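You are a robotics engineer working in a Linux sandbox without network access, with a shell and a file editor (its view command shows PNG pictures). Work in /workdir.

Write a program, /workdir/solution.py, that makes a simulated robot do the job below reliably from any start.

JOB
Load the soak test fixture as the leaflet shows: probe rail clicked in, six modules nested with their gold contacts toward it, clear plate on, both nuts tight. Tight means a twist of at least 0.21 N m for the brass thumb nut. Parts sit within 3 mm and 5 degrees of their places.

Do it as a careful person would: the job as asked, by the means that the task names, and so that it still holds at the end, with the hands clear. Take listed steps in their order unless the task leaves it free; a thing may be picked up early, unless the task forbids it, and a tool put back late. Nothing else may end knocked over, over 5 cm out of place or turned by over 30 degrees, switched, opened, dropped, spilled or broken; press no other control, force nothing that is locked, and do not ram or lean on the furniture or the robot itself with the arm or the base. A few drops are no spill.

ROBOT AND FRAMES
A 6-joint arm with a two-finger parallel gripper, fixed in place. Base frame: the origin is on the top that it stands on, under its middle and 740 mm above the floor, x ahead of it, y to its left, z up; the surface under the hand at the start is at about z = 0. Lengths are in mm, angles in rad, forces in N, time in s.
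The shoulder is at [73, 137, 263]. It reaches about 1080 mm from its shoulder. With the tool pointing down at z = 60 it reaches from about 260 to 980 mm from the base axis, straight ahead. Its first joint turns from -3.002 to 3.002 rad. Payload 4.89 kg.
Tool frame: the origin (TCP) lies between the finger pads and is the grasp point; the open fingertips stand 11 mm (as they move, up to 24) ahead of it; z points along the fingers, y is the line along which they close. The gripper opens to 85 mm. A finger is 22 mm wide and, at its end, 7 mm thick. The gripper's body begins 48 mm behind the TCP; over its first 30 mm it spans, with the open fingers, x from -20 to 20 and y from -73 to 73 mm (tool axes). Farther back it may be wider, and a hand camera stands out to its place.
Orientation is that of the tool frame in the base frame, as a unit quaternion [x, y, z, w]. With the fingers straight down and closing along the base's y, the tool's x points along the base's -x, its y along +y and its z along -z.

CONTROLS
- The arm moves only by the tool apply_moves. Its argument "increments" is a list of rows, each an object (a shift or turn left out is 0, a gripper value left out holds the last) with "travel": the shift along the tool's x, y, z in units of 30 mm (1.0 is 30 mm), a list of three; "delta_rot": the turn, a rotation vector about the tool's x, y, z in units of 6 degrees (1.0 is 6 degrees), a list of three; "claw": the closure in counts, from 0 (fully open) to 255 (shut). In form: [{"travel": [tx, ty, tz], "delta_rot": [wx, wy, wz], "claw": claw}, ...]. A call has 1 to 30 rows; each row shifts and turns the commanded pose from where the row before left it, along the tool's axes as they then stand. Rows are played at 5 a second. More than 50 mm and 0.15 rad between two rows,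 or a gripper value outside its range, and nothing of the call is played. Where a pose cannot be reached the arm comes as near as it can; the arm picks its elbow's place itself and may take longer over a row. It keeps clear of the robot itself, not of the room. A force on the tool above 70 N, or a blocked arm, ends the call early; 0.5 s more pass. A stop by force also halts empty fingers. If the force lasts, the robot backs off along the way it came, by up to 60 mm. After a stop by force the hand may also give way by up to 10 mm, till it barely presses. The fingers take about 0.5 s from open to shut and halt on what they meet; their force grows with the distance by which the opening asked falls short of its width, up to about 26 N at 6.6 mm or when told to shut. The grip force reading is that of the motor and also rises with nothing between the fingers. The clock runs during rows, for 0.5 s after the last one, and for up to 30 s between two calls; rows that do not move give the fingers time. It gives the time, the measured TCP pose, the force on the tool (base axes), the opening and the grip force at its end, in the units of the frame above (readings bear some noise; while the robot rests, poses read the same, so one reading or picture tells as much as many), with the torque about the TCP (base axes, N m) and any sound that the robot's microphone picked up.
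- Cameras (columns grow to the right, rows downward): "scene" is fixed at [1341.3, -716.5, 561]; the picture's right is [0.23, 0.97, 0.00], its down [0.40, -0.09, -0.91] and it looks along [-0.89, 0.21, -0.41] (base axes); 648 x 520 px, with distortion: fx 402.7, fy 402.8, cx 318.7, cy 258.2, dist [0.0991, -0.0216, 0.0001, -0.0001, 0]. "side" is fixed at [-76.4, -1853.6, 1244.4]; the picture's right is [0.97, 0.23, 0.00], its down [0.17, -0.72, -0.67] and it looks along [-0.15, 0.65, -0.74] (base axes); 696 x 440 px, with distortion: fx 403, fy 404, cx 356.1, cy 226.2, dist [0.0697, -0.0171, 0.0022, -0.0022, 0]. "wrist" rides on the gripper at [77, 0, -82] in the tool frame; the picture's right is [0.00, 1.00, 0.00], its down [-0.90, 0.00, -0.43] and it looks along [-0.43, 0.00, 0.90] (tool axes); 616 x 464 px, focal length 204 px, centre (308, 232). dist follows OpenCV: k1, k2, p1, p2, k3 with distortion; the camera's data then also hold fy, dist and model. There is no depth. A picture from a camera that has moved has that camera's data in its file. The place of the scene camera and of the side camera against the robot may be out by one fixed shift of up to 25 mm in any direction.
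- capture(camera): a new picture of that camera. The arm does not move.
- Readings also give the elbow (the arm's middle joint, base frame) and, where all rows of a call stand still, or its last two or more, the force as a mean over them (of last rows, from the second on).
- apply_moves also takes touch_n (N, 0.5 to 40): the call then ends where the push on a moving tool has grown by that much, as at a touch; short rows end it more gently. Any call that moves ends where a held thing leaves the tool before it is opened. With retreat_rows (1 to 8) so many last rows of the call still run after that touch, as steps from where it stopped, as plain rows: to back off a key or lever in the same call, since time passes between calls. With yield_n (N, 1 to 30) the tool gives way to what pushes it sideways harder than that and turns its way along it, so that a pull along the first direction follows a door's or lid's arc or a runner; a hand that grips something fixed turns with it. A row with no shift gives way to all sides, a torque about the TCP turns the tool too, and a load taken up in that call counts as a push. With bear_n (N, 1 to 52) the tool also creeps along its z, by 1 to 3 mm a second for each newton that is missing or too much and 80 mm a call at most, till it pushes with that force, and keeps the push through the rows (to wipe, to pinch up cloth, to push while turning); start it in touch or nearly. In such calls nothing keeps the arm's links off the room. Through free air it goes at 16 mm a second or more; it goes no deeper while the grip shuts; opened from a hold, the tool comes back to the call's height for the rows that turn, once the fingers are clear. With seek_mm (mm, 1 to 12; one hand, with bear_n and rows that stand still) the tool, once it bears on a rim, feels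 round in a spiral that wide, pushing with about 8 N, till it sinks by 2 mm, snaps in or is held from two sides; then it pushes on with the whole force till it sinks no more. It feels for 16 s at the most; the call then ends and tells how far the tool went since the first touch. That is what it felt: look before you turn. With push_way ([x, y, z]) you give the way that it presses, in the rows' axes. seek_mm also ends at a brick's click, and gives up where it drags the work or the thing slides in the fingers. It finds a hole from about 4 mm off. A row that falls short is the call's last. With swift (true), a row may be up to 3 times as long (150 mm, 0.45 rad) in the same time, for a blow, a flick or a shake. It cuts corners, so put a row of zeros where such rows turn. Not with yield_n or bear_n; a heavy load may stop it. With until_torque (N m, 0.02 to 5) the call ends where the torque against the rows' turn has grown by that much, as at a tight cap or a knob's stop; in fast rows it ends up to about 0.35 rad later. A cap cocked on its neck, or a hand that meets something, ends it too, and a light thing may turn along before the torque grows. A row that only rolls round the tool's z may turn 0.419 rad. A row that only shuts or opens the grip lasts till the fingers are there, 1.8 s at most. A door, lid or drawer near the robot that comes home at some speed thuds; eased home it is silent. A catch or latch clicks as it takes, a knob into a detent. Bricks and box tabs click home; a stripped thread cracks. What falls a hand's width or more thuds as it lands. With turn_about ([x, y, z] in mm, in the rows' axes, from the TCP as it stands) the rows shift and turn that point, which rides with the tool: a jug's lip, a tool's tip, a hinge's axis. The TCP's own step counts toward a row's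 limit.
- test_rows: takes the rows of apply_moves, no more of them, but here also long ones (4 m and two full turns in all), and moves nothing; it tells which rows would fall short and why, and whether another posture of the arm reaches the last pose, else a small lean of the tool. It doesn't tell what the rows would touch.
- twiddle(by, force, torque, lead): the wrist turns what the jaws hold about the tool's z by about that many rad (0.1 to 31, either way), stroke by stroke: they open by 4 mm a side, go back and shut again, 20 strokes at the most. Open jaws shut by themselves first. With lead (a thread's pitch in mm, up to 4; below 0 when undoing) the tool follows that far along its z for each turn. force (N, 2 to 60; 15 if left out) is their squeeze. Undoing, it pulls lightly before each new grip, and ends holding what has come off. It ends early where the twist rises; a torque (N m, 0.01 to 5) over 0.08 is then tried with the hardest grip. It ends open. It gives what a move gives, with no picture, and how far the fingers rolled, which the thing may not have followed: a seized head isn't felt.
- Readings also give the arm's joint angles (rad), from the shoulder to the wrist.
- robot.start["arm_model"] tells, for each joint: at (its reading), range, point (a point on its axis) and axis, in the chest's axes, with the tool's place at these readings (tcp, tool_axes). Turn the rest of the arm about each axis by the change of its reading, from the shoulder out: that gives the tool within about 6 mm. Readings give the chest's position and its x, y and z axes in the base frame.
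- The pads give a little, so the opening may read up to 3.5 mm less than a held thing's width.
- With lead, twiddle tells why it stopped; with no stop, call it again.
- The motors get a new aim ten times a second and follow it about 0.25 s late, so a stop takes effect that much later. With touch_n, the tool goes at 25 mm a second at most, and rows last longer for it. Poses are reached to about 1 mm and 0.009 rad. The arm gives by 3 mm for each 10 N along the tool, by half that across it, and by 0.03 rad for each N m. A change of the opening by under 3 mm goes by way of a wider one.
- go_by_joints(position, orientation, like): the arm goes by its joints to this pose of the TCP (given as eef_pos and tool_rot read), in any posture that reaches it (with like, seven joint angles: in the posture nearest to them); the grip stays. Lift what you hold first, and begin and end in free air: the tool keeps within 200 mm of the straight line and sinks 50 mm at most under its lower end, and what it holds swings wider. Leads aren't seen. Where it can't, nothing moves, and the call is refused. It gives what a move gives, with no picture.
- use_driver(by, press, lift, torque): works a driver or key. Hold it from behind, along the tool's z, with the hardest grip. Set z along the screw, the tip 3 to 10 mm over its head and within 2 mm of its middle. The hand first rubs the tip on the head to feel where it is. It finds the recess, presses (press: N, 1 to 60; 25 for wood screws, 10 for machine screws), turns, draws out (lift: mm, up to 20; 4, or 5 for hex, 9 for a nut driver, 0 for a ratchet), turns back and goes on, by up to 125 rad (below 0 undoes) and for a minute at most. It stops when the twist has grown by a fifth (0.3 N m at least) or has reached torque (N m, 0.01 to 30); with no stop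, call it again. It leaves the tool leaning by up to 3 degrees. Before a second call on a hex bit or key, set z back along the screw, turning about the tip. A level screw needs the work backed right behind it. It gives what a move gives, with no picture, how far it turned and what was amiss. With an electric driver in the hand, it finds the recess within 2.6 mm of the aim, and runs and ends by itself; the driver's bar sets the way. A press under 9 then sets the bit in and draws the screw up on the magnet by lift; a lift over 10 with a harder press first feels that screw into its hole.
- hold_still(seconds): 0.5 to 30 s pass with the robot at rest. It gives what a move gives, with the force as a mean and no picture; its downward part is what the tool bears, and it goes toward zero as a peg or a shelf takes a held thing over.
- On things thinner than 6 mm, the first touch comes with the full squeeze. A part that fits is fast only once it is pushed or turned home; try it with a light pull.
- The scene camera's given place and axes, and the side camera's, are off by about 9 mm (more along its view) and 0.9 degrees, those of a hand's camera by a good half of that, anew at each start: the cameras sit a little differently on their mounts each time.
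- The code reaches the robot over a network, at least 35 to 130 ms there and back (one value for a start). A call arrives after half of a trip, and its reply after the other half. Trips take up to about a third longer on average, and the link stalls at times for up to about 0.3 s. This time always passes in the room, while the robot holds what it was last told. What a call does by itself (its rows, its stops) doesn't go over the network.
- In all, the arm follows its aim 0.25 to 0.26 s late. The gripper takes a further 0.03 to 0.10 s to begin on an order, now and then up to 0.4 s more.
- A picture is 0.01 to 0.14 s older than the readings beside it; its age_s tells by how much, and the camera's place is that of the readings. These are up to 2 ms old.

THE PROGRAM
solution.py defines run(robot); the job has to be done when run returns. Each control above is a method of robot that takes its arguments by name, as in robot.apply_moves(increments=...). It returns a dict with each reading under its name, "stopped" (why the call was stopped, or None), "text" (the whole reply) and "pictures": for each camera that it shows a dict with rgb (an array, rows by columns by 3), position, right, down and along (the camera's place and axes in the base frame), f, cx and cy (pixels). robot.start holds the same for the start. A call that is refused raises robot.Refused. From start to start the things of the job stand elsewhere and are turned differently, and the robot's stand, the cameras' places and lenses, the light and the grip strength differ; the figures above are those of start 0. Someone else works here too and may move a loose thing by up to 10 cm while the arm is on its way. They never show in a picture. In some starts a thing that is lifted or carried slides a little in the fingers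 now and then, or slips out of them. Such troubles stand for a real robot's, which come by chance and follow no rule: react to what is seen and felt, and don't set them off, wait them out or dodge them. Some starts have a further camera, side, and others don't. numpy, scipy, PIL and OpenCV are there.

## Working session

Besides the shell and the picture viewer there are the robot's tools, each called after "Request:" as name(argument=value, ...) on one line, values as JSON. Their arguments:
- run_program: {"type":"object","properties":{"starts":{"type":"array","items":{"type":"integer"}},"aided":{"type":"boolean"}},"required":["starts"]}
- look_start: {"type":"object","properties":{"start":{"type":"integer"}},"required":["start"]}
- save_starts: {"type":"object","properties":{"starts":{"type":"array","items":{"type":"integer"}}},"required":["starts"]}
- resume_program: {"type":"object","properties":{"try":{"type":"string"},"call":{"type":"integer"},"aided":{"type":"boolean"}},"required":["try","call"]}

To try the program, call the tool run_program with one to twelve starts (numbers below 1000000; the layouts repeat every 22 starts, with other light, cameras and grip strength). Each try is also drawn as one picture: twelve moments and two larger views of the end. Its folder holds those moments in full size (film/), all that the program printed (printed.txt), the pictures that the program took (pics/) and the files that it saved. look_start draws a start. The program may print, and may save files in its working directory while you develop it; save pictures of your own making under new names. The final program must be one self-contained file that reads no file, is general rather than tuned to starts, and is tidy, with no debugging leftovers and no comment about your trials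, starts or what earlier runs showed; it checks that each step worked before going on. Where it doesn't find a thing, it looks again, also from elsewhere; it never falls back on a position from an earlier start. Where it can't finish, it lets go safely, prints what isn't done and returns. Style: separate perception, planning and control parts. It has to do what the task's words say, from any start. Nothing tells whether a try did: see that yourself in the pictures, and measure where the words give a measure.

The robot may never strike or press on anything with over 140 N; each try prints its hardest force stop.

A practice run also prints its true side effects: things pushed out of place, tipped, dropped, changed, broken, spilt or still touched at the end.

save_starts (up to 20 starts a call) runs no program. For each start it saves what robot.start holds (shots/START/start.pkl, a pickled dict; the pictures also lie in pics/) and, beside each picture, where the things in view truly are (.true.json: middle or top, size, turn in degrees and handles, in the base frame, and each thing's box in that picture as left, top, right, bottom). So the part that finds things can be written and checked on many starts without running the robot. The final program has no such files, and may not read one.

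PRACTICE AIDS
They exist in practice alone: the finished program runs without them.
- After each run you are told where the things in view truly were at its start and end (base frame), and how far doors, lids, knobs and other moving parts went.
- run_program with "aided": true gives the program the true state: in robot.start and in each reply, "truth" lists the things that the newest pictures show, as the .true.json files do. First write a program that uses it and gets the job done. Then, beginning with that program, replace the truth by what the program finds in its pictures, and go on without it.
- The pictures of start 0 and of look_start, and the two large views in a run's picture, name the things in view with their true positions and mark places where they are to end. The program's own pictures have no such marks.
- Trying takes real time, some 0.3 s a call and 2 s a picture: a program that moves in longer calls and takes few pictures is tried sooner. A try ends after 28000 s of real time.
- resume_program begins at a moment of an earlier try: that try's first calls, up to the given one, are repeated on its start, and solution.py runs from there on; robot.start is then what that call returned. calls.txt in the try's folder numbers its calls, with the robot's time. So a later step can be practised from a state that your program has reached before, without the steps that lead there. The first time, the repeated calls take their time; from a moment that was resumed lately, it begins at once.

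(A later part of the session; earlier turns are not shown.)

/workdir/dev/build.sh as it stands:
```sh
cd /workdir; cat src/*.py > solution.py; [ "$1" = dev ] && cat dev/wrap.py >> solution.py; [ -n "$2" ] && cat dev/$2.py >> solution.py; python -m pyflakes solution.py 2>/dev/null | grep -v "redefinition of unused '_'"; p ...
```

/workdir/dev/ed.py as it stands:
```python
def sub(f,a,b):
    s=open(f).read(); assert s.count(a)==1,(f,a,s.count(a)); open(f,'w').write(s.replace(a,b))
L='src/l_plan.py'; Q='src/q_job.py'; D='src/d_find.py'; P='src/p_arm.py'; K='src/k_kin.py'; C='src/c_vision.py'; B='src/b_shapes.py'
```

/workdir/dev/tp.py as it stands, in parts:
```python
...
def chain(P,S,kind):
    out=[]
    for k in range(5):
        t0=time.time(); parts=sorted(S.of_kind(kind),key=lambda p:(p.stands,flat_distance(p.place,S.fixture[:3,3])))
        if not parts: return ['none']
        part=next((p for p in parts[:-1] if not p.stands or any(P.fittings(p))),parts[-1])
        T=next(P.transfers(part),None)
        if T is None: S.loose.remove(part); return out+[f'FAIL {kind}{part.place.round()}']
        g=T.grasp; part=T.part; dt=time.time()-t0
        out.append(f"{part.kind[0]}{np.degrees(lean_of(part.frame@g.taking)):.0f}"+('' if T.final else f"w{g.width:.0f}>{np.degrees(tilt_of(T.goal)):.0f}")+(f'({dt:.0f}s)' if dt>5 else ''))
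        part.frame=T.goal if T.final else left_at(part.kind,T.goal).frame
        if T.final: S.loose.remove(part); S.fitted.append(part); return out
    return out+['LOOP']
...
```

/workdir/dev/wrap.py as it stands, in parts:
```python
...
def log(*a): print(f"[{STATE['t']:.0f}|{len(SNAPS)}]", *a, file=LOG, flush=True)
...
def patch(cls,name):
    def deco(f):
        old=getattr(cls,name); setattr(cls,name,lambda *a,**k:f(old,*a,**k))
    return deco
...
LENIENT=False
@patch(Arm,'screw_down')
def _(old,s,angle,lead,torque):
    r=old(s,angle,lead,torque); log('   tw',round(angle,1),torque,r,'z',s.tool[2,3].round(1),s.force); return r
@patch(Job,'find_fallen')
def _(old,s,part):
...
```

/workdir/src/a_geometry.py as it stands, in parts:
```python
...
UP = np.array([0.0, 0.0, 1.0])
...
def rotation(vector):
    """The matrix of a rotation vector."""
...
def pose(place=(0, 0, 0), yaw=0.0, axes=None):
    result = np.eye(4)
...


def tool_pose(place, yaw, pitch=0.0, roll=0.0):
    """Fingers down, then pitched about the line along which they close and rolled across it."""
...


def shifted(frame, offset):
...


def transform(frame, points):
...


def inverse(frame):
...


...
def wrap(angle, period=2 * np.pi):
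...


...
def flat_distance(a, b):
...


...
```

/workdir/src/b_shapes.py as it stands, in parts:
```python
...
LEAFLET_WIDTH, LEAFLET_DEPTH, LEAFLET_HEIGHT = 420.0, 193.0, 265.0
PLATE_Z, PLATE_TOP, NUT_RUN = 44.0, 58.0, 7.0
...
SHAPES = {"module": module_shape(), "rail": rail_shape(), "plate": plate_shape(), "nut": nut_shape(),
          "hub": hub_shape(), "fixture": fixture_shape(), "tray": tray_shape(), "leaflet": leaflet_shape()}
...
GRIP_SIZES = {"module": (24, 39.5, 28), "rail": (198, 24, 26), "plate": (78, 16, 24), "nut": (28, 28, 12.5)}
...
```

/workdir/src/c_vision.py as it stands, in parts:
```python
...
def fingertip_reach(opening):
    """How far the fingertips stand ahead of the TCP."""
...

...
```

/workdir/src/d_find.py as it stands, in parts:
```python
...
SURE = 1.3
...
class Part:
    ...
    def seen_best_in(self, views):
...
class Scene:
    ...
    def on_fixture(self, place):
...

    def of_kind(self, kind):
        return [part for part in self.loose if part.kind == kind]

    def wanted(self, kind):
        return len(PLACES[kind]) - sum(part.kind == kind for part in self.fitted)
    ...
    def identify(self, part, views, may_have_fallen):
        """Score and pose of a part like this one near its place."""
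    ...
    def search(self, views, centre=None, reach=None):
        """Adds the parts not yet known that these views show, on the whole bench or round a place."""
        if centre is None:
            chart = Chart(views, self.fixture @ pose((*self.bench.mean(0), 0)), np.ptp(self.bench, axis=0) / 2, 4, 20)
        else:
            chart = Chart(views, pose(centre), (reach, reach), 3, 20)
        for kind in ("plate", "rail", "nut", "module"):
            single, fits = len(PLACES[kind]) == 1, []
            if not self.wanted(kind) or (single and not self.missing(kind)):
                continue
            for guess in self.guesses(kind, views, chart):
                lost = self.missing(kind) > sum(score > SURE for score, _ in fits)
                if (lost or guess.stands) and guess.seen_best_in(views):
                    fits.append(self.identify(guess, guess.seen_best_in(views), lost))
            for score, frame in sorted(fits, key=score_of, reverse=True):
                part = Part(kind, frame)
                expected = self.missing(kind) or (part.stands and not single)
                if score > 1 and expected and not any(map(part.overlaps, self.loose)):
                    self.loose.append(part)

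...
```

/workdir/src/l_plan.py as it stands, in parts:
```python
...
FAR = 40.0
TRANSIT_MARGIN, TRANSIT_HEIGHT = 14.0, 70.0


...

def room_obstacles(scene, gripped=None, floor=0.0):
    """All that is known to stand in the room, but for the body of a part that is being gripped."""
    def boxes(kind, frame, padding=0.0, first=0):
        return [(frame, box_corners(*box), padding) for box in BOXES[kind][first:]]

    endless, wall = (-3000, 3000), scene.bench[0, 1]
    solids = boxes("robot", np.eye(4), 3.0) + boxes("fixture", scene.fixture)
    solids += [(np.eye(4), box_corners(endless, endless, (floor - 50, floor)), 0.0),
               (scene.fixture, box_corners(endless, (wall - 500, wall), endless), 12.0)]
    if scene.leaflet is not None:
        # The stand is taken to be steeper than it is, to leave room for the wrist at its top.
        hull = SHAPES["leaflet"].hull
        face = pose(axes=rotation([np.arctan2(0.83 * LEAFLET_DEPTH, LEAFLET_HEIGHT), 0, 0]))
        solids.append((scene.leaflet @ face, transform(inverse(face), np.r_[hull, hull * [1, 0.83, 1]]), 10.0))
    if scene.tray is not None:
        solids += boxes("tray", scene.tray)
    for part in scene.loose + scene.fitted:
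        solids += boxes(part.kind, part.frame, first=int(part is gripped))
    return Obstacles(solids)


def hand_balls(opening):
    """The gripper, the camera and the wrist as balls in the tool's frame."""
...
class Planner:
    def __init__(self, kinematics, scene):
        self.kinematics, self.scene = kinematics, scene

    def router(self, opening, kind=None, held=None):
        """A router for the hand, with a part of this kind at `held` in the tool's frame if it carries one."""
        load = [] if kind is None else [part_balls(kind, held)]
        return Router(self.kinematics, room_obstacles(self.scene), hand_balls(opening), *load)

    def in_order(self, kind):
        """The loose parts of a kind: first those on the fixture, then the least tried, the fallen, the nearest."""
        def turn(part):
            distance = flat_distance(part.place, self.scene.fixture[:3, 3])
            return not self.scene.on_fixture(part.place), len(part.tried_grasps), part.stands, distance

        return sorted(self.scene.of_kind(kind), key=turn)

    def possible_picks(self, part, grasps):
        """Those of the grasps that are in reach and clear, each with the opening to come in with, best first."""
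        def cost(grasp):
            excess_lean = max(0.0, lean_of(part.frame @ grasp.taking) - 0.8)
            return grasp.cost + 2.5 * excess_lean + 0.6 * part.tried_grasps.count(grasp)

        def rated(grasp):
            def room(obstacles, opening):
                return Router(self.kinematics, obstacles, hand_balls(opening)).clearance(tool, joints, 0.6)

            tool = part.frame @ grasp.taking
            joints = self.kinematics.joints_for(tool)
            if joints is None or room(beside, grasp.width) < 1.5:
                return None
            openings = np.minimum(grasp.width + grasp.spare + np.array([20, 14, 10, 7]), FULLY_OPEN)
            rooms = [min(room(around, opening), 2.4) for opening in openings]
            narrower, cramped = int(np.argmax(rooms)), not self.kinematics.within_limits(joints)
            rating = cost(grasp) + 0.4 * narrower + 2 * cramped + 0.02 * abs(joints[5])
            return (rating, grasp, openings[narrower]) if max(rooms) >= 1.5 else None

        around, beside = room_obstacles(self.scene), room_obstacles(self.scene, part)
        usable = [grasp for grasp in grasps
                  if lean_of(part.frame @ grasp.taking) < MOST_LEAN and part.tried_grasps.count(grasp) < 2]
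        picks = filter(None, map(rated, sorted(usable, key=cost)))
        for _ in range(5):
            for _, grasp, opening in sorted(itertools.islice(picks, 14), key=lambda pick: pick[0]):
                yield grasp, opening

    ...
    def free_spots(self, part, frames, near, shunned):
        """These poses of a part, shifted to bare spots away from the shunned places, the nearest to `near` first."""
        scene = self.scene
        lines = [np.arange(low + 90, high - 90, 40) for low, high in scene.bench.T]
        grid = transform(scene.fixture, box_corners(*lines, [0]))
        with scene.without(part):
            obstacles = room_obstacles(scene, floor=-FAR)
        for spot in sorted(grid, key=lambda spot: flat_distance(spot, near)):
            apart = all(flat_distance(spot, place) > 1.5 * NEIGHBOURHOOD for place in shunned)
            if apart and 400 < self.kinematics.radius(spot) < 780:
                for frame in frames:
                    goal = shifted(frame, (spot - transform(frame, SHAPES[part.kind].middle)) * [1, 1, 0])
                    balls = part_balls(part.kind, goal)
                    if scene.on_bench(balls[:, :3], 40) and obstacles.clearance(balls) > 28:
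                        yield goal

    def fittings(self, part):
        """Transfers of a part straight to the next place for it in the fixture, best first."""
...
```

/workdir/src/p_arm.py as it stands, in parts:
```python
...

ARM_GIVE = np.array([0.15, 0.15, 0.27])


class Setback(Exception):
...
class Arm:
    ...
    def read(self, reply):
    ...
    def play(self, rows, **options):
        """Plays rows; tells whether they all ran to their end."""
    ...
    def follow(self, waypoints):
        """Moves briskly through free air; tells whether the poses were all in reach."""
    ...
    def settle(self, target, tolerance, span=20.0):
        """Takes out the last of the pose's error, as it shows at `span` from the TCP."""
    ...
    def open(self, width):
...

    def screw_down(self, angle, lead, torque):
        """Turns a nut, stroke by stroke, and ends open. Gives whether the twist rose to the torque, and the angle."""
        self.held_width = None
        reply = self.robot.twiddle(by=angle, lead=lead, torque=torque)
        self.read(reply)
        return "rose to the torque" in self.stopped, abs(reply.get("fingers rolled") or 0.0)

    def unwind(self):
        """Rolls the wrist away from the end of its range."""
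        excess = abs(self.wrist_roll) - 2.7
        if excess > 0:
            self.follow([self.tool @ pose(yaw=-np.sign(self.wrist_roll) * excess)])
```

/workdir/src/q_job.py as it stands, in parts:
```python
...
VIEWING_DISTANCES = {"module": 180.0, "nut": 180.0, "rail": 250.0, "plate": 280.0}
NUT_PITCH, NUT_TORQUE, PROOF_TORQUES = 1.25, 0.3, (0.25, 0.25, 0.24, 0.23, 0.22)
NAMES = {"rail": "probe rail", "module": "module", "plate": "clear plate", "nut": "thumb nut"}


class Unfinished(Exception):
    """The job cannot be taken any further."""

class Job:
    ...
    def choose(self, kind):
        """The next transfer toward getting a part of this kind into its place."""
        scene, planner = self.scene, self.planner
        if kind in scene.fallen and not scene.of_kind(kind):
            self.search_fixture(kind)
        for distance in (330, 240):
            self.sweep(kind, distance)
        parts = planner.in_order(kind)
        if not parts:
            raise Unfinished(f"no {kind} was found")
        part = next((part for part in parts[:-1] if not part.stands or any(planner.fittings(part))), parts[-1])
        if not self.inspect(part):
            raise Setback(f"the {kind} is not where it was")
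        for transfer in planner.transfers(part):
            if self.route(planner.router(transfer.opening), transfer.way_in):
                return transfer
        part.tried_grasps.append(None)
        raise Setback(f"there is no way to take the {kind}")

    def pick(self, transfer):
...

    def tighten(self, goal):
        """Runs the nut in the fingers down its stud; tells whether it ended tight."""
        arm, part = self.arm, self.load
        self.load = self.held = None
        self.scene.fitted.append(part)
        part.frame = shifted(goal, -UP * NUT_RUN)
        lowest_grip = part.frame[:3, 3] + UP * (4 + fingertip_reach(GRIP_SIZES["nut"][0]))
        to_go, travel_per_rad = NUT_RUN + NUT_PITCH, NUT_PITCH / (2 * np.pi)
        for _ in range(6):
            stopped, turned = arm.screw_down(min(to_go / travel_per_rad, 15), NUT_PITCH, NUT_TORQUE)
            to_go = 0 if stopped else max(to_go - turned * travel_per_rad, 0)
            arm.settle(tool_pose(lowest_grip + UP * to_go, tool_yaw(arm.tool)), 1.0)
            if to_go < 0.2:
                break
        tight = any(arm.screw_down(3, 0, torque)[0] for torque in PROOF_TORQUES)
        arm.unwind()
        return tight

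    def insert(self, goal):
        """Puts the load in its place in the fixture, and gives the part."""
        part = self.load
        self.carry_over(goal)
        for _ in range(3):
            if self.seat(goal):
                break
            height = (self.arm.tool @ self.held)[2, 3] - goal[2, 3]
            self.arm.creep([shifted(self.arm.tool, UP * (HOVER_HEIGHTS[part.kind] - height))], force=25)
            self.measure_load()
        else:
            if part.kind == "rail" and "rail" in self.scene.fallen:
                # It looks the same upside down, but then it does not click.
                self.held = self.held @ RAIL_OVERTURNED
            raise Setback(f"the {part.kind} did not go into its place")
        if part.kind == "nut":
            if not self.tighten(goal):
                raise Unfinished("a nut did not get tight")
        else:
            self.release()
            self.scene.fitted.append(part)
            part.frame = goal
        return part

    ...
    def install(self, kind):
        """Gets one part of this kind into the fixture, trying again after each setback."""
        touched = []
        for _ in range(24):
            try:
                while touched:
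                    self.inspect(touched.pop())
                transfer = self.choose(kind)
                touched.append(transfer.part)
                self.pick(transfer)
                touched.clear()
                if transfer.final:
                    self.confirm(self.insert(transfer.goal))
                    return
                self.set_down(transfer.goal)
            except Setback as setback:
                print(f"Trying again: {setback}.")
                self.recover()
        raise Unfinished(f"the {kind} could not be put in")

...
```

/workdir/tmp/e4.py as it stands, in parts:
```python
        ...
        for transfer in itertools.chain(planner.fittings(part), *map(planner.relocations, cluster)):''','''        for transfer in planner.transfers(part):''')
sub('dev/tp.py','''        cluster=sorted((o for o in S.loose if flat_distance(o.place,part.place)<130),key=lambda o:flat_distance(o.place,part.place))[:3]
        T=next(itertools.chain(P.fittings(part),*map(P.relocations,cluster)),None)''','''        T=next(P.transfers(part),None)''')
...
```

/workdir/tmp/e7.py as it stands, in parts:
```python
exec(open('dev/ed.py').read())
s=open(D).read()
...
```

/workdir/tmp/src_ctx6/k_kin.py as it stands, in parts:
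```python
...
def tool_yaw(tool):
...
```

```bash
cd /workdir; cp -r src tmp/src_ctx7; cat > tmp/e1.py <<'EOF'
exec(open('dev/ed.py').read())
sub(P,'''    def screw_down(self, angle, lead, torque):
        """Turns a nut, stroke by stroke, and ends open. Gives whether the twist rose to the torque, and the angle."""
        self.held_width = None
        reply = self.robot.twiddle(by=angle, lead=lead, torque=torque)
        self.read(reply)
        return "rose to the torque" in self.stopped, abs(reply.get("fingers rolled") or 0.0)

    def unwind(self):
        """Rolls the wrist away from the end of its range."""
        excess = abs(self.wrist_roll) - 2.7
        if excess > 0:
            self.follow([self.tool @ pose(yaw=-np.sign(self.wrist_roll) * excess)])
''','''    def spin(self, angle, lead):
        """Spins a nut along its thread and ends open. Gives the angle that the fingers rolled."""
        self.held_width = None
        reply = self.robot.twiddle(by=angle, lead=lead)
        self.read(reply)
        return abs(reply.get("fingers rolled") or 0.0)

    def make_room_for_stroke(self):
        """Rolls the wrist away from the ends of its range."""
        roll = np.clip(self.wrist_roll, -MOST_ROLL, MOST_ROLL - STROKE_ROWS * STROKE_STEP * np.radians(6))
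        self.follow([self.tool @ pose(yaw=roll - self.wrist_roll)])

    def wring(self, start, torque):
        """Turns a nut by one slow, firm stroke and goes back to `start`, open. Tells whether it met the torque."""
        self.play([{"claw": 255}, {}] + [{"delta_rot": [0, 0, STROKE_STEP]}] * STROKE_ROWS, until_torque=torque)
        met = "torque grew" in self.stopped
        self.open(GRIP_SIZES["nut"][0] + 10)
        self.follow([start])
        return met
''')
sub(P,'''ARM_GIVE = np.array([0.15, 0.15, 0.27])
''','''ARM_GIVE = np.array([0.15, 0.15, 0.27])
MOST_ROLL, STROKE_ROWS, STROKE_STEP = 2.7, 20, 0.5
''')
sub(Q,'''NUT_PITCH, NUT_TORQUE, PROOF_TORQUES = 1.25, 0.3, (0.25, 0.25, 0.24, 0.23, 0.22)
''','''''')
sub(Q,'''"nut": "thumb nut"}
''','''"nut": "thumb nut"}

# The torque that a nut is wrung with comes down stroke by stroke, in case the pads slip on it before that.
NUT_PITCH, SEATING_TORQUE, TIGHT_TORQUES = 1.25, 0.15, (0.38,) * 8 + (0.33, 0.3, 0.27, 0.25, 0.23, 0.22, 0.21, 0.21)
''')
s=open(Q).read(); a=s.index('    def tighten(self, goal):'); b=s.index('    def insert(self, goal):')
s=s[:a]+'''    def tighten(self, goal):
        """Spins the nut in the fingers down its stud and wrings it; tells whether it met a tight twist twice."""
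        arm, part = self.arm, self.load
        self.load = self.held = None
        self.scene.fitted.append(part)
        part.frame = shifted(goal, -UP * NUT_RUN)
        lowest_grip = part.frame[:3, 3] + UP * (4 + fingertip_reach(GRIP_SIZES["nut"][0]))
        to_go, travel_per_rad = NUT_RUN, NUT_PITCH / (2 * np.pi)
        for _ in range(12):
            to_go -= travel_per_rad * arm.spin(min(to_go / travel_per_rad, 15), NUT_PITCH)
            arm.make_room_for_stroke()
            grip = tool_pose(lowest_grip + UP * to_go, tool_yaw(arm.tool))
            arm.settle(grip, 0.8)
            if to_go < 0.2:
                break
        seated = any(arm.wring(grip, SEATING_TORQUE) for _ in range(20))
        strokes = (arm.wring(grip, torque) for torque in TIGHT_TORQUES)
        return seated and any(strokes) and any(strokes)

'''+s[b:]
open(Q,'w').write(s)

sub(L,'''    def in_order(self, kind):
        """The loose parts of a kind: first those on the fixture, then the least tried, the fallen, the nearest."""
        def turn(part):
            distance = flat_distance(part.place, self.scene.fixture[:3, 3])
            return not self.scene.on_fixture(part.place), len(part.tried_grasps), part.stands, distance

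        return sorted(self.scene.of_kind(kind), key=turn)
''','''    def next_part(self, parts):
        """The part to take next: one on the fixture, then the least tried, the fallen, the handiest, the nearest."""
        def urgency(part):
            return not self.scene.on_fixture(part.place), len(part.tried_grasps), part.stands

        peers = [part for part in parts if urgency(part) == min(map(urgency, parts))]
        peers.sort(key=lambda part: flat_distance(part.place, self.scene.fixture[:3, 3]))
        return next((part for part in peers if len(peers) > 1 and any(self.fittings(part))), peers[0])
''')
sub(Q,'''        parts = planner.in_order(kind)
        if not parts:
            raise Unfinished(f"no {kind} was found")
        part = next((part for part in parts[:-1] if not part.stands or any(planner.fittings(part))), parts[-1])
''','''        parts = scene.of_kind(kind) or [part for part in scene.loose if part.kind == kind]
        if not parts:
            raise Unfinished(f"no {kind} was found")
        part = planner.next_part(parts)
''')
sub(Q,'''        part.tried_grasps.append(None)
        raise Setback''','''        part.tried_grasps.append(None)
        planner.berth /= 2
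        raise Setback''')
sub(Q,'''        touched = []
        for _ in range(24):''','''        touched, self.planner.berth = [], LEAFLET_BERTH
        for _ in range(24):''')
sub(D,'''    def of_kind(self, kind):
        return [part for part in self.loose if part.kind == kind]
''','''    def of_kind(self, kind):
        """The loose parts of a kind, but for those for which twice no grasp was found."""
        return [part for part in self.loose if part.kind == kind and part.tried_grasps.count(None) < 2]
''')
sub(D,'''                if (lost or guess.stands) and guess.seen_best_in(views):
                    fits.append(self.identify(guess, guess.seen_best_in(views), lost))
''','''                near = guess.seen_best_in(views)
                if near and (lost or guess.stands):
                    score, frame = self.identify(guess, near, lost)
                    if score > SURE or len(near) > 1:
                        fits.append((score, frame))
''')
sub(L,'''TRANSIT_MARGIN, TRANSIT_HEIGHT = 14.0, 70.0
''','''TRANSIT_MARGIN, TRANSIT_HEIGHT, LEAFLET_BERTH = 14.0, 70.0, 0.17
''')
sub(L,'''def room_obstacles(scene, gripped=None, floor=0.0):
    """All that is known to stand in the room, but for the body of a part that is being gripped."""''','''def room_obstacles(scene, berth, gripped=None, floor=0.0):
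    """All that is known to stand in the room, but for the body of a part that is being gripped.

    The leaflet's stand is taken to be steeper by the share `berth`, to leave room for the wrist at its top."""''')
sub(L,'''        # The stand is taken to be steeper than it is, to leave room for the wrist at its top.
        hull = SHAPES["leaflet"].hull
        face = pose(axes=rotation([np.arctan2(0.83 * LEAFLET_DEPTH, LEAFLET_HEIGHT), 0, 0]))
        solids.append((scene.leaflet @ face, transform(inverse(face), np.r_[hull, hull * [1, 0.83, 1]]), 10.0))
''','''        hull = SHAPES["leaflet"].hull
        face = pose(axes=rotation([np.arctan2((1 - berth) * LEAFLET_DEPTH, LEAFLET_HEIGHT), 0, 0]))
        solids.append((scene.leaflet @ face, transform(inverse(face), np.r_[hull, hull * [1, 1 - berth, 1]]), 10.0))
''')
sub(L,'''        self.kinematics, self.scene = kinematics, scene
''','''        self.kinematics, self.scene, self.berth = kinematics, scene, LEAFLET_BERTH
''')
sub(L,'room_obstacles(self.scene), hand_balls(opening)','room_obstacles(self.scene, self.berth), hand_balls(opening)')
sub(L,'room_obstacles(self.scene), room_obstacles(self.scene, part)','room_obstacles(self.scene, self.berth), room_obstacles(self.scene, self.berth, part)')
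sub(L,'room_obstacles(scene, floor=-FAR)','room_obstacles(scene, self.berth, floor=-FAR)')
W='dev/wrap.py'
sub(W,'''@patch(Arm,'screw_down')
def _(old,s,angle,lead,torque):
    r=old(s,angle,lead,torque); log('   tw',round(angle,1),torque,r,'z',s.tool[2,3].round(1),s.force); return r
''','''@patch(Arm,'spin')
def _(old,s,angle,lead):
    r=old(s,angle,lead); log('   tw',round(angle,1),r,'z',s.tool[2,3].round(1),s.force,s.stopped[:80]); return r
@patch(Arm,'wring')
def _(old,s,start,torque):
    r=old(s,start,torque); log('   wring',torque,r,'off',s.tool[:3,3]-start[:3,3],'roll',s.wrist_roll); return r
''')
T='dev/tp.py'
sub(T,'''parts=sorted(S.of_kind(kind),key=lambda p:(p.stands,flat_distance(p.place,S.fixture[:3,3])))''','''parts=S.of_kind(kind)''')
sub(T,'''part=next((p for p in parts[:-1] if not p.stands or any(P.fittings(p))),parts[-1])''','''part=P.next_part(parts)''')
EOF
python tmp/e1.py; cat > dev/nuts.py <<'EOF'

@patch(Job,'install')
def _(old,s,kind):
    if kind in('plate','nut'): old(s,kind)
EOF
grep -n "of_kind" src/*.py dev/drop.py dev/juggle.py; bash dev/build.sh dev nuts; awk 'length>120' src/*.py
```

```text
src/d_find.py:309:    def of_kind(self, kind):
src/d_find.py:321:        return max(self.wanted(kind) - len(self.of_kind(kind)), 0)
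src/q_job.py:109:        while patches and not scene.of_kind(kind):
src/q_job.py:152:        if kind in scene.fallen and not scene.of_kind(kind):
src/q_job.py:156:        parts = scene.of_kind(kind) or [part for part in scene.loose if part.kind == kind]
2173 solution.py
```

Request:
run_program(starts=[108,135,117,138,112,142], aided=true)

```text
start 108: the program ran to its end; ended at 801 s after 264 calls; force stops 0; side effects: none; picture: runs/043_start108/film.png
truly, at the start (base frame, mm): silver sensor module middle [891.0, 174.0, 14.0], turned -7.0 degrees; silver sensor module middle [812.0, 305.0, 18.0], turned 110.0 degrees; silver sensor module middle [798.0, 169.0, 14.0], turned -14.0 degrees; silver sensor module middle [674.0, 107.0, 14.0], turned 63.0 degrees; silver sensor module middle [604.0, 449.0, 14.0], turned -24.0 degrees; silver sensor module middle [526.0, 376.0, 14.0], turned 70.0 degrees; clear hold-down plate middle [309.0, -188.0, 19.0], turned -142.0 degrees; white probe rail middle [576.0, -1.0, 13.0], turned -122.0 degrees; brass thumb nut middle [315.0, 174.0, 7.0], turned -166.0 degrees; brass thumb nut middle [536.0, 277.0, 7.0], turned 44.0 degrees; pink antistatic tray middle [739.0, 272.0, 5.0], turned -135.0 degrees; leaflet middle [728.0, -99.0, 133.0], turned -136.0 degrees
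truly, at the end (base frame, mm): silver sensor module middle [891.0, 174.0, 14.0], turned -7.0 degrees; silver sensor module middle [812.0, 305.0, 18.0], turned 110.0 degrees; silver sensor module middle [798.0, 169.0, 14.0], turned -14.0 degrees; silver sensor module middle [674.0, 107.0, 14.0], turned 63.0 degrees; silver sensor module middle [604.0, 449.0, 14.0], turned -24.0 degrees; silver sensor module middle [526.0, 376.0, 14.0], turned 70.0 degrees; clear hold-down plate middle [499.0, 110.0, 63.0], turned -135.0 degrees; white probe rail middle [576.0, -1.0, 13.0], turned -122.0 degrees; brass thumb nut middle [581.0, 192.0, 65.0], turned -178.0 degrees; brass thumb nut middle [416.0, 28.0, 65.0], turned 23.0 degrees; leaflet middle [728.0, -99.0, 133.0], turned -136.0 degrees; pink antistatic tray middle [739.0, 272.0, 5.0], turned -135.0 degrees

start 135: the program ran to its end; ended at 812 s after 282 calls; force stops 0; side effects: none; picture: runs/043_start135/film.png
truly, at the start (base frame, mm): silver sensor module middle [841.0, -303.0, 18.0], turned -137.0 degrees; silver sensor module middle [936.0, -202.0, 14.0], turned 115.0 degrees; silver sensor module middle [792.0, -115.0, 14.0], turned -143.0 degrees; silver sensor module middle [598.0, -63.0, 14.0], turned 175.0 degrees; silver sensor module middle [670.0, -126.0, 14.0], turned 145.0 degrees; silver sensor module middle [740.0, -348.0, 18.0], turned -114.0 degrees; clear hold-down plate middle [128.0, -295.0, 19.0], turned -39.0 degrees; white probe rail middle [528.0, -414.0, 13.0], turned 19.0 degrees; brass thumb nut middle [774.0, -474.0, 7.0], turned -145.0 degrees; brass thumb nut middle [549.0, -147.0, 7.0], turned -113.0 degrees
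truly, at the end (base frame, mm): silver sensor module middle [841.0, -303.0, 18.0], turned -137.0 degrees; silver sensor module middle [936.0, -202.0, 14.0], turned 115.0 degrees; silver sensor module middle [792.0, -115.0, 14.0], turned -143.0 degrees; silver sensor module middle [598.0, -63.0, 14.0], turned 175.0 degrees; silver sensor module middle [670.0, -126.0, 14.0], turned 145.0 degrees; silver sensor module middle [740.0, -348.0, 18.0], turned -114.0 degrees; clear hold-down plate middle [479.0, -275.0, 63.0], turned 0.0 degrees; white probe rail middle [528.0, -414.0, 13.0], turned 19.0 degrees; brass thumb nut middle [596.0, -275.0, 65.0], turned -170.0 degrees; brass thumb nut middle [364.0, -275.0, 65.0], turned -129.0 degrees; leaflet middle [480.0, -579.0, 133.0], turned -180.0 degrees; pink antistatic tray middle [763.0, -333.0, 5.0], turned 177.0 degrees

start 117: the program ran to its end; ended at 848 s after 315 calls; force stops 1, the hardest at 70 N; side effects: none; picture: runs/043_start117/film.png
truly, at the start (base frame, mm): silver sensor module middle [781.0, 12.0, 18.0], turned 126.0 degrees; silver sensor module middle [922.0, -38.0, 14.0], turned 68.0 degrees; silver sensor module middle [673.0, 188.0, 14.0], turned -69.0 degrees; silver sensor module middle [757.0, -114.0, 14.0], turned 119.0 degrees; silver sensor module middle [563.0, 347.0, 14.0], turned 83.0 degrees; silver sensor module middle [758.0, 185.0, 14.0], turned 114.0 degrees; clear hold-down plate middle [227.0, 240.0, 19.0], turned -164.0 degrees; white probe rail middle [186.0, -99.0, 13.0], turned -97.0 degrees; brass thumb nut middle [588.0, -25.0, 7.0], turned 65.0 degrees; brass thumb nut middle [776.0, 257.0, 7.0], turned 80.0 degrees; leaflet middle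 [489.0, -167.0, 133.0], turned 177.0 degrees
truly, at the end (base frame, mm): silver sensor module middle [781.0, 12.0, 18.0], turned 126.0 degrees; silver sensor module middle [922.0, -38.0, 14.0], turned 68.0 degrees; silver sensor module middle [673.0, 188.0, 14.0], turned -69.0 degrees; silver sensor module middle [757.0, -114.0, 14.0], turned 119.0 degrees; silver sensor module middle [563.0, 347.0, 14.0], turned 83.0 degrees; silver sensor module middle [758.0, 185.0, 14.0], turned 114.0 degrees; clear hold-down plate middle [481.0, 125.0, 63.0], turned -180.0 degrees; white probe rail middle [186.0, -99.0, 13.0], turned -97.0 degrees; brass thumb nut middle [596.0, 125.0, 65.0], turned 14.0 degrees; brass thumb nut middle [364.0, 125.0, 65.0], turned -101.0 degrees; leaflet middle [489.0, -167.0, 133.0], turned 177.0 degrees; pink antistatic tray middle [767.0, 62.0, 5.0], turned -178.0 degrees
Trying again: the fingers missed the nut.

start 138: the program ran to its end; ended at 842 s after 295 calls; force stops 0; side effects: none; picture: runs/043_start138/film.png
truly, at the start (base frame, mm): silver sensor module middle [785.0, -274.0, 18.0], turned 4.0 degrees; silver sensor module middle [841.0, -374.0, 18.0], turned 110.0 degrees; silver sensor module middle [706.0, -285.0, 18.0], turned 140.0 degrees; silver sensor module middle [822.0, -127.0, 14.0], turned -55.0 degrees; silver sensor module middle [589.0, -405.0, 14.0], turned -33.0 degrees; silver sensor module middle [586.0, -112.0, 14.0], turned -83.0 degrees; clear hold-down plate middle [171.0, -265.0, 19.0], turned 179.0 degrees; white probe rail middle [270.0, -404.0, 13.0], turned 7.0 degrees; brass thumb nut middle [674.0, -196.0, 7.0], turned 13.0 degrees; brass thumb nut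 middle [505.0, -129.0, 7.0], turned -40.0 degrees; leaflet middle [483.0, -568.0, 133.0], turned -177.0 degrees
truly, at the end (base frame, mm): silver sensor module middle [785.0, -274.0, 18.0], turned 4.0 degrees; silver sensor module middle [841.0, -374.0, 18.0], turned 110.0 degrees; silver sensor module middle [706.0, -285.0, 18.0], turned 140.0 degrees; silver sensor module middle [822.0, -127.0, 14.0], turned -55.0 degrees; silver sensor module middle [589.0, -405.0, 14.0], turned -33.0 degrees; silver sensor module middle [586.0, -112.0, 14.0], turned -83.0 degrees; clear hold-down plate middle [479.0, -274.0, 63.0], turned 180.0 degrees; white probe rail middle [270.0, -404.0, 13.0], turned 7.0 degrees; brass thumb nut middle [596.0, -275.0, 65.0], turned 1.0 degrees; brass thumb nut middle [364.0, -275.0, 65.0], turned -66.0 degrees; leaflet middle [483.0, -568.0, 133.0], turned -177.0 degrees; pink antistatic tray middle [765.0, -330.0, 5.0], turned -180.0 degrees
Trying again: the plate has been moved.

start 112: the program ran to its end; ended at 812 s after 276 calls; force stops 0; side effects: none; picture: runs/043_start112/film.png
truly, at the start (base frame, mm): silver sensor module middle [686.0, -440.0, 14.0], turned -23.0 degrees; silver sensor module middle [602.0, -94.0, 14.0], turned -66.0 degrees; silver sensor module middle [964.0, -290.0, 14.0], turned 40.0 degrees; silver sensor module middle [726.0, -120.0, 14.0], turned -3.0 degrees; silver sensor module middle [801.0, -372.0, 18.0], turned 144.0 degrees; silver sensor module middle [673.0, -331.0, 18.0], turned -179.0 degrees; clear hold-down plate middle [130.0, -267.0, 19.0], turned 175.0 degrees; white probe rail middle [169.0, -387.0, 13.0], turned -177.0 degrees; brass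 thumb nut middle [541.0, -110.0, 7.0], turned 2.0 degrees; brass thumb nut middle [755.0, -470.0, 7.0], turned 53.0 degrees; leaflet middle [480.0, -579.0, 133.0], turned 180.0 degrees; pink antistatic tray middle [765.0, -330.0, 5.0], turned 180.0 degrees
truly, at the end (base frame, mm): silver sensor module middle [686.0, -440.0, 14.0], turned -23.0 degrees; silver sensor module middle [602.0, -94.0, 14.0], turned -66.0 degrees; silver sensor module middle [964.0, -290.0, 14.0], turned 40.0 degrees; silver sensor module middle [726.0, -120.0, 14.0], turned -3.0 degrees; silver sensor module middle [801.0, -372.0, 18.0], turned 144.0 degrees; silver sensor module middle [673.0, -331.0, 18.0], turned -179.0 degrees; clear hold-down plate middle [479.0, -275.0, 63.0], turned -180.0 degrees; white probe rail middle [169.0, -387.0, 13.0], turned -177.0 degrees; brass thumb nut middle [364.0, -275.0, 65.0], turned -16.0 degrees; brass thumb nut middle [596.0, -275.0, 65.0], turned -89.0 degrees; leaflet middle [480.0, -579.0, 133.0], turned 180.0 degrees; pink antistatic tray middle [765.0, -330.0, 5.0], turned 180.0 degrees

start 142: the program ran to its end; ended at 685 s after 250 calls; force stops 0; side effects: none; picture: runs/043_start142/film.png
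truly, at the start (base frame, mm): silver sensor module middle [873.0, -138.0, 14.0], turned -1.0 degrees; silver sensor module middle [595.0, -96.0, 14.0], turned 54.0 degrees; silver sensor module middle [671.0, -200.0, 14.0], turned -4.0 degrees; silver sensor module middle [805.0, -72.0, 14.0], turned 111.0 degrees; silver sensor module middle [588.0, -401.0, 14.0], turned -29.0 degrees; silver sensor module middle [817.0, -276.0, 18.0], turned -14.0 degrees; clear hold-down plate middle [167.0, -253.0, 19.0], turned 179.0 degrees; white probe rail middle [220.0, -376.0, 13.0], turned -177.0 degrees; brass thumb nut middle [441.0, -115.0, 7.0], turned -141.0 degrees; brass thumb nut middle [930.0, -341.0, 7.0], turned -160.0 degrees; pink antistatic tray middle [765.0, -330.0, 5.0], turned -180.0 degrees
truly, at the end (base frame, mm): silver sensor module middle [873.0, -138.0, 14.0], turned -1.0 degrees; silver sensor module middle [595.0, -96.0, 14.0], turned 54.0 degrees; silver sensor module middle [671.0, -200.0, 14.0], turned -4.0 degrees; silver sensor module middle [805.0, -72.0, 14.0], turned 111.0 degrees; silver sensor module middle [588.0, -401.0, 14.0], turned -29.0 degrees; silver sensor module middle [817.0, -276.0, 18.0], turned -14.0 degrees; clear hold-down plate middle [479.0, -275.0, 63.0], turned -180.0 degrees; white probe rail middle [220.0, -376.0, 13.0], turned -177.0 degrees; brass thumb nut middle [364.0, -275.0, 65.0], turned -169.0 degrees; brass thumb nut middle [596.0, -275.0, 65.0], turned -128.0 degrees; leaflet middle [475.0, -568.0, 133.0], turned 175.0 degrees; pink antistatic tray middle [765.0, -330.0, 5.0], turned -180.0 degrees
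```

```bash
cd /workdir; export OMP_NUM_THREADS=1 OPENBLAS_NUM_THREADS=1; python tmp/t2.py 043; for r in runs/043_start*; do echo "== $r"; grep -h "wring\| tw \|LIMIT" $r/log.txt | awk '/wring/{printf "%s%s ", $3, ($4=="True"?"T":"f"); next} / tw /{printf "[tw %s>%s %s] ", $3,$4, (NF>11?$NF:""); next} {print "\n" substr($0,1,400)}'; echo; done; grep -B6 -A6 LIMIT runs/043_start117/log.txt | cut -c1-220
```

```text
043_start108 20.0 [26, 22]
043_start112 24.9 [25, 140]
043_start117 23.8 [177, 26]
043_start135 23.1 [23, 23]
043_start138 26.0 [26, 25]
043_start142 43.7 [21, 23]
== runs/043_start108
[tw 15>14.992 ] [tw 15>14.992 ] [tw 5.2>5.201 ] 0.15f 0.15f 0.15T 0.38f 0.38f 0.38f 0.38f 0.38f 0.38f 0.38f 0.38f 0.33f 0.3T 0.27T [tw 15>14.992 ] [tw 15>14.992 ] [tw 5.2>5.201 ] 0.15f 0.15f 0.15T 0.38f 0.38f 0.38f 0.38f 0.38f 0.38f 0.38f 0.38f 0.33f 0.3T 0.27T 
== runs/043_start112
[tw 15>14.992 ] [tw 15>14.992 ] [tw 5.2>5.201 ] 0.15f 0.15f 0.15T 0.38f 0.38f 0.38f 0.38f 0.38f 0.38f 0.38f 0.38f 0.33T 0.3T [tw 15>14.992 ] [tw 15>14.992 ] [tw 5.2>5.201 ] 0.15f 0.15f 0.15f 0.15f 0.15T 0.38f 0.38f 0.38f 0.38f 0.38f 0.38f 0.38f 0.38f 0.33T 0.3T 
== runs/043_start117
[tw 15>14.992 ] [tw 15>14.992 ] [tw 5.2>5.201 ] 0.15f 0.15f 0.15f 0.15f 0.15f 0.15T 0.38f 0.38f 0.38f 0.38f 0.38f 0.38f 0.38f 0.38f 0.33T 0.3T [tw 15>14.992 ] [tw 15>14.992 ] [tw 5.2>5.201 ] 0.15f 0.15f 0.15T 0.38f 0.38f 0.38f 0.38f 0.38f 
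[794|45]    LIMIT t: 793.7 | eef_pos: [595.7, 125.5, 85.3] | tool_rot: [0.292, 0.957, -0.001, -0.001] | ft_force: [-0.4, 0.5, -0.4] | ft_torque: [0.01, -0.03, 0.04] | opening: 27.7 | grip_force: 23.9 | joint angles: [-0.016, 0.482, 0.0, 2.011, 2.491, 1.571, 0.576] | elbow: [257.2, 3.9, 639.3] | joints allow a turn about the tool's z of: [2.443, -3.491] | chest position: [-0.0, 0.1, 262.9] | chest 
0.38f 0.38f 0.38f 0.33T 0.3T 
== runs/043_start135
[tw 15>14.992 ] [tw 15>14.992 ] [tw 5.2>5.201 ] 0.15f 0.15f 0.15T 0.38f 0.38f 0.38f 0.38f 0.38f 0.38f 0.38f 0.38f 0.33f 0.3T 0.27T [tw 15>14.992 ] [tw 15>14.992 ] [tw 5.2>5.201 ] 0.15f 0.15f 0.15T 0.38f 0.38f 0.38f 0.38f 0.38f 0.38f 0.38f 0.38f 0.33f 0.3f 0.27T 0.25T 
== runs/043_start138
[tw 15>14.992 ] [tw 15>14.992 ] [tw 5.2>5.201 ] 0.15f 0.15f 0.15T 0.38f 0.38f 0.38f 0.38f 0.38f 0.38f 0.38f 0.38f 0.33T 0.3T [tw 15>14.992 ] [tw 15>14.992 ] [tw 5.2>5.201 ] 0.15f 0.15f 0.15T 0.38f 0.38f 0.38f 0.38f 0.38f 0.38f 0.38f 0.38f 0.33T 0.3T 
== runs/043_start142
[tw 15>14.992 ] [tw 15>14.992 ] [tw 5.2>5.201 ] 0.15f 0.15f 0.15T 0.38T 0.38T [tw 15>14.992 ] [tw 15>14.992 ] [tw 5.2>5.201 ] 0.15f 0.15f 0.15T 0.38T 0.38T 
[742|45]    wring 0.15 True off [1.  0.2 0.2] roll 0.576
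[753|45]    wring 0.38 False off [ 0.2  0.2 -0.2] roll 0.569
[764|45]    wring 0.38 False off [ 0.  -0.2  0.4] roll 0.567
[774|45]    wring 0.38 False off [ 0.5 -0.2 -0.2] roll 0.572
[783|45]    wring 0.38 False off [-0.3  0.5  0.6] roll 0.565
[793|45]    wring 0.38 False off [-0.4  1.2 -0. ] roll 0.578
[794|45]    LIMIT t: 793.7 | eef_pos: [595.7, 125.5, 85.3] | tool_rot: [0.292, 0.957, -0.001, -0.001] | ft_force: [-0.4, 0.5, -0.4] | ft_torque: [0.01, -0.03, 0.04] | opening: 27.7 | grip_force: 23.9 | joint angles: [-0.
[794|45]    ! the force on the tool passed its limit at 70 N (   [595.7, 125.5, 85.3] 27.7  
[796|45]    wring 0.38 False off [-0.2 -0.2  0.5] roll 0.576
[805|45]    wring 0.38 False off [-0.4  0.1  0.2] roll 0.569
[815|45]    wring 0.38 False off [-0.1  0.   0.8] roll 0.574
[819|45]    ! the torque grew by the amount asked; the command   [596.3, 124.8, 85.9] 27.1  
[822|45]    wring 0.33 True off [0.  0.1 0.1] roll 0.574
```

```bash
cd /workdir; cat > tmp/e1.py <<'EOF'
exec(open('dev/ed.py').read())
sub(P,'''        self.play([{"claw": 255}, {}] + [{"delta_rot": [0, 0, STROKE_STEP]}] * STROKE_ROWS, until_torque=torque)
        met = "torque grew" in self.stopped
        self.open(GRIP_SIZES["nut"][0] + 10)
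        self.follow([start])
        return met
''','''        width = GRIP_SIZES["nut"][0]
        self.settle(start, 0.7)
        self.open(width + 1)
        self.play([{"claw": 255}, {}] + [{"delta_rot": [0, 0, STROKE_STEP]}] * STROKE_ROWS, until_torque=torque)
        met = "torque grew" in self.stopped
        self.open(width + 10)
        self.follow([start])
        return met
''')
sub(Q,'(0.38,) * 8 + (0.33, 0.3,','(0.4,) * 7 + (0.36, 0.33, 0.3,')
sub(Q,'''# The torque that a nut is wrung with comes down stroke by stroke, in case the pads slip on it before that.
NUT_PITCH, SEATING_TORQUE, TIGHT_TORQUES = 1.25, 0.15, ''','''NUT_PITCH, SEATING_TORQUE = 1.25, 0.15

# The torque that a nut is wrung with comes down stroke by stroke, in case the pads slip on it before that.
TIGHT_TORQUES = ''')
sub(Q,'''"thumb nut"}

NUT_PITCH''','''"thumb nut"}
NUT_PITCH''')
EOF
python tmp/e1.py; sed -n 1,20p src/q_job.py; bash dev/build.sh dev
```

```text
# =====================================================================================
# Control: the job
# =====================================================================================

SURVEY_HEIGHT = 460.0
VIEWING_DISTANCES = {"module": 180.0, "nut": 180.0, "rail": 250.0, "plate": 280.0}
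NAMES = {"rail": "probe rail", "module": "module", "plate": "clear plate", "nut": "thumb nut"}
NUT_PITCH, SEATING_TORQUE = 1.25, 0.15

# The torque that a nut is wrung with comes down stroke by stroke, in case the pads slip on it before that.
TIGHT_TORQUES = (0.4,) * 7 + (0.36, 0.33, 0.3, 0.27, 0.25, 0.23, 0.22, 0.21, 0.21)


class Unfinished(Exception):
    """The job cannot be taken any further."""


class Job:
2173 solution.py
```

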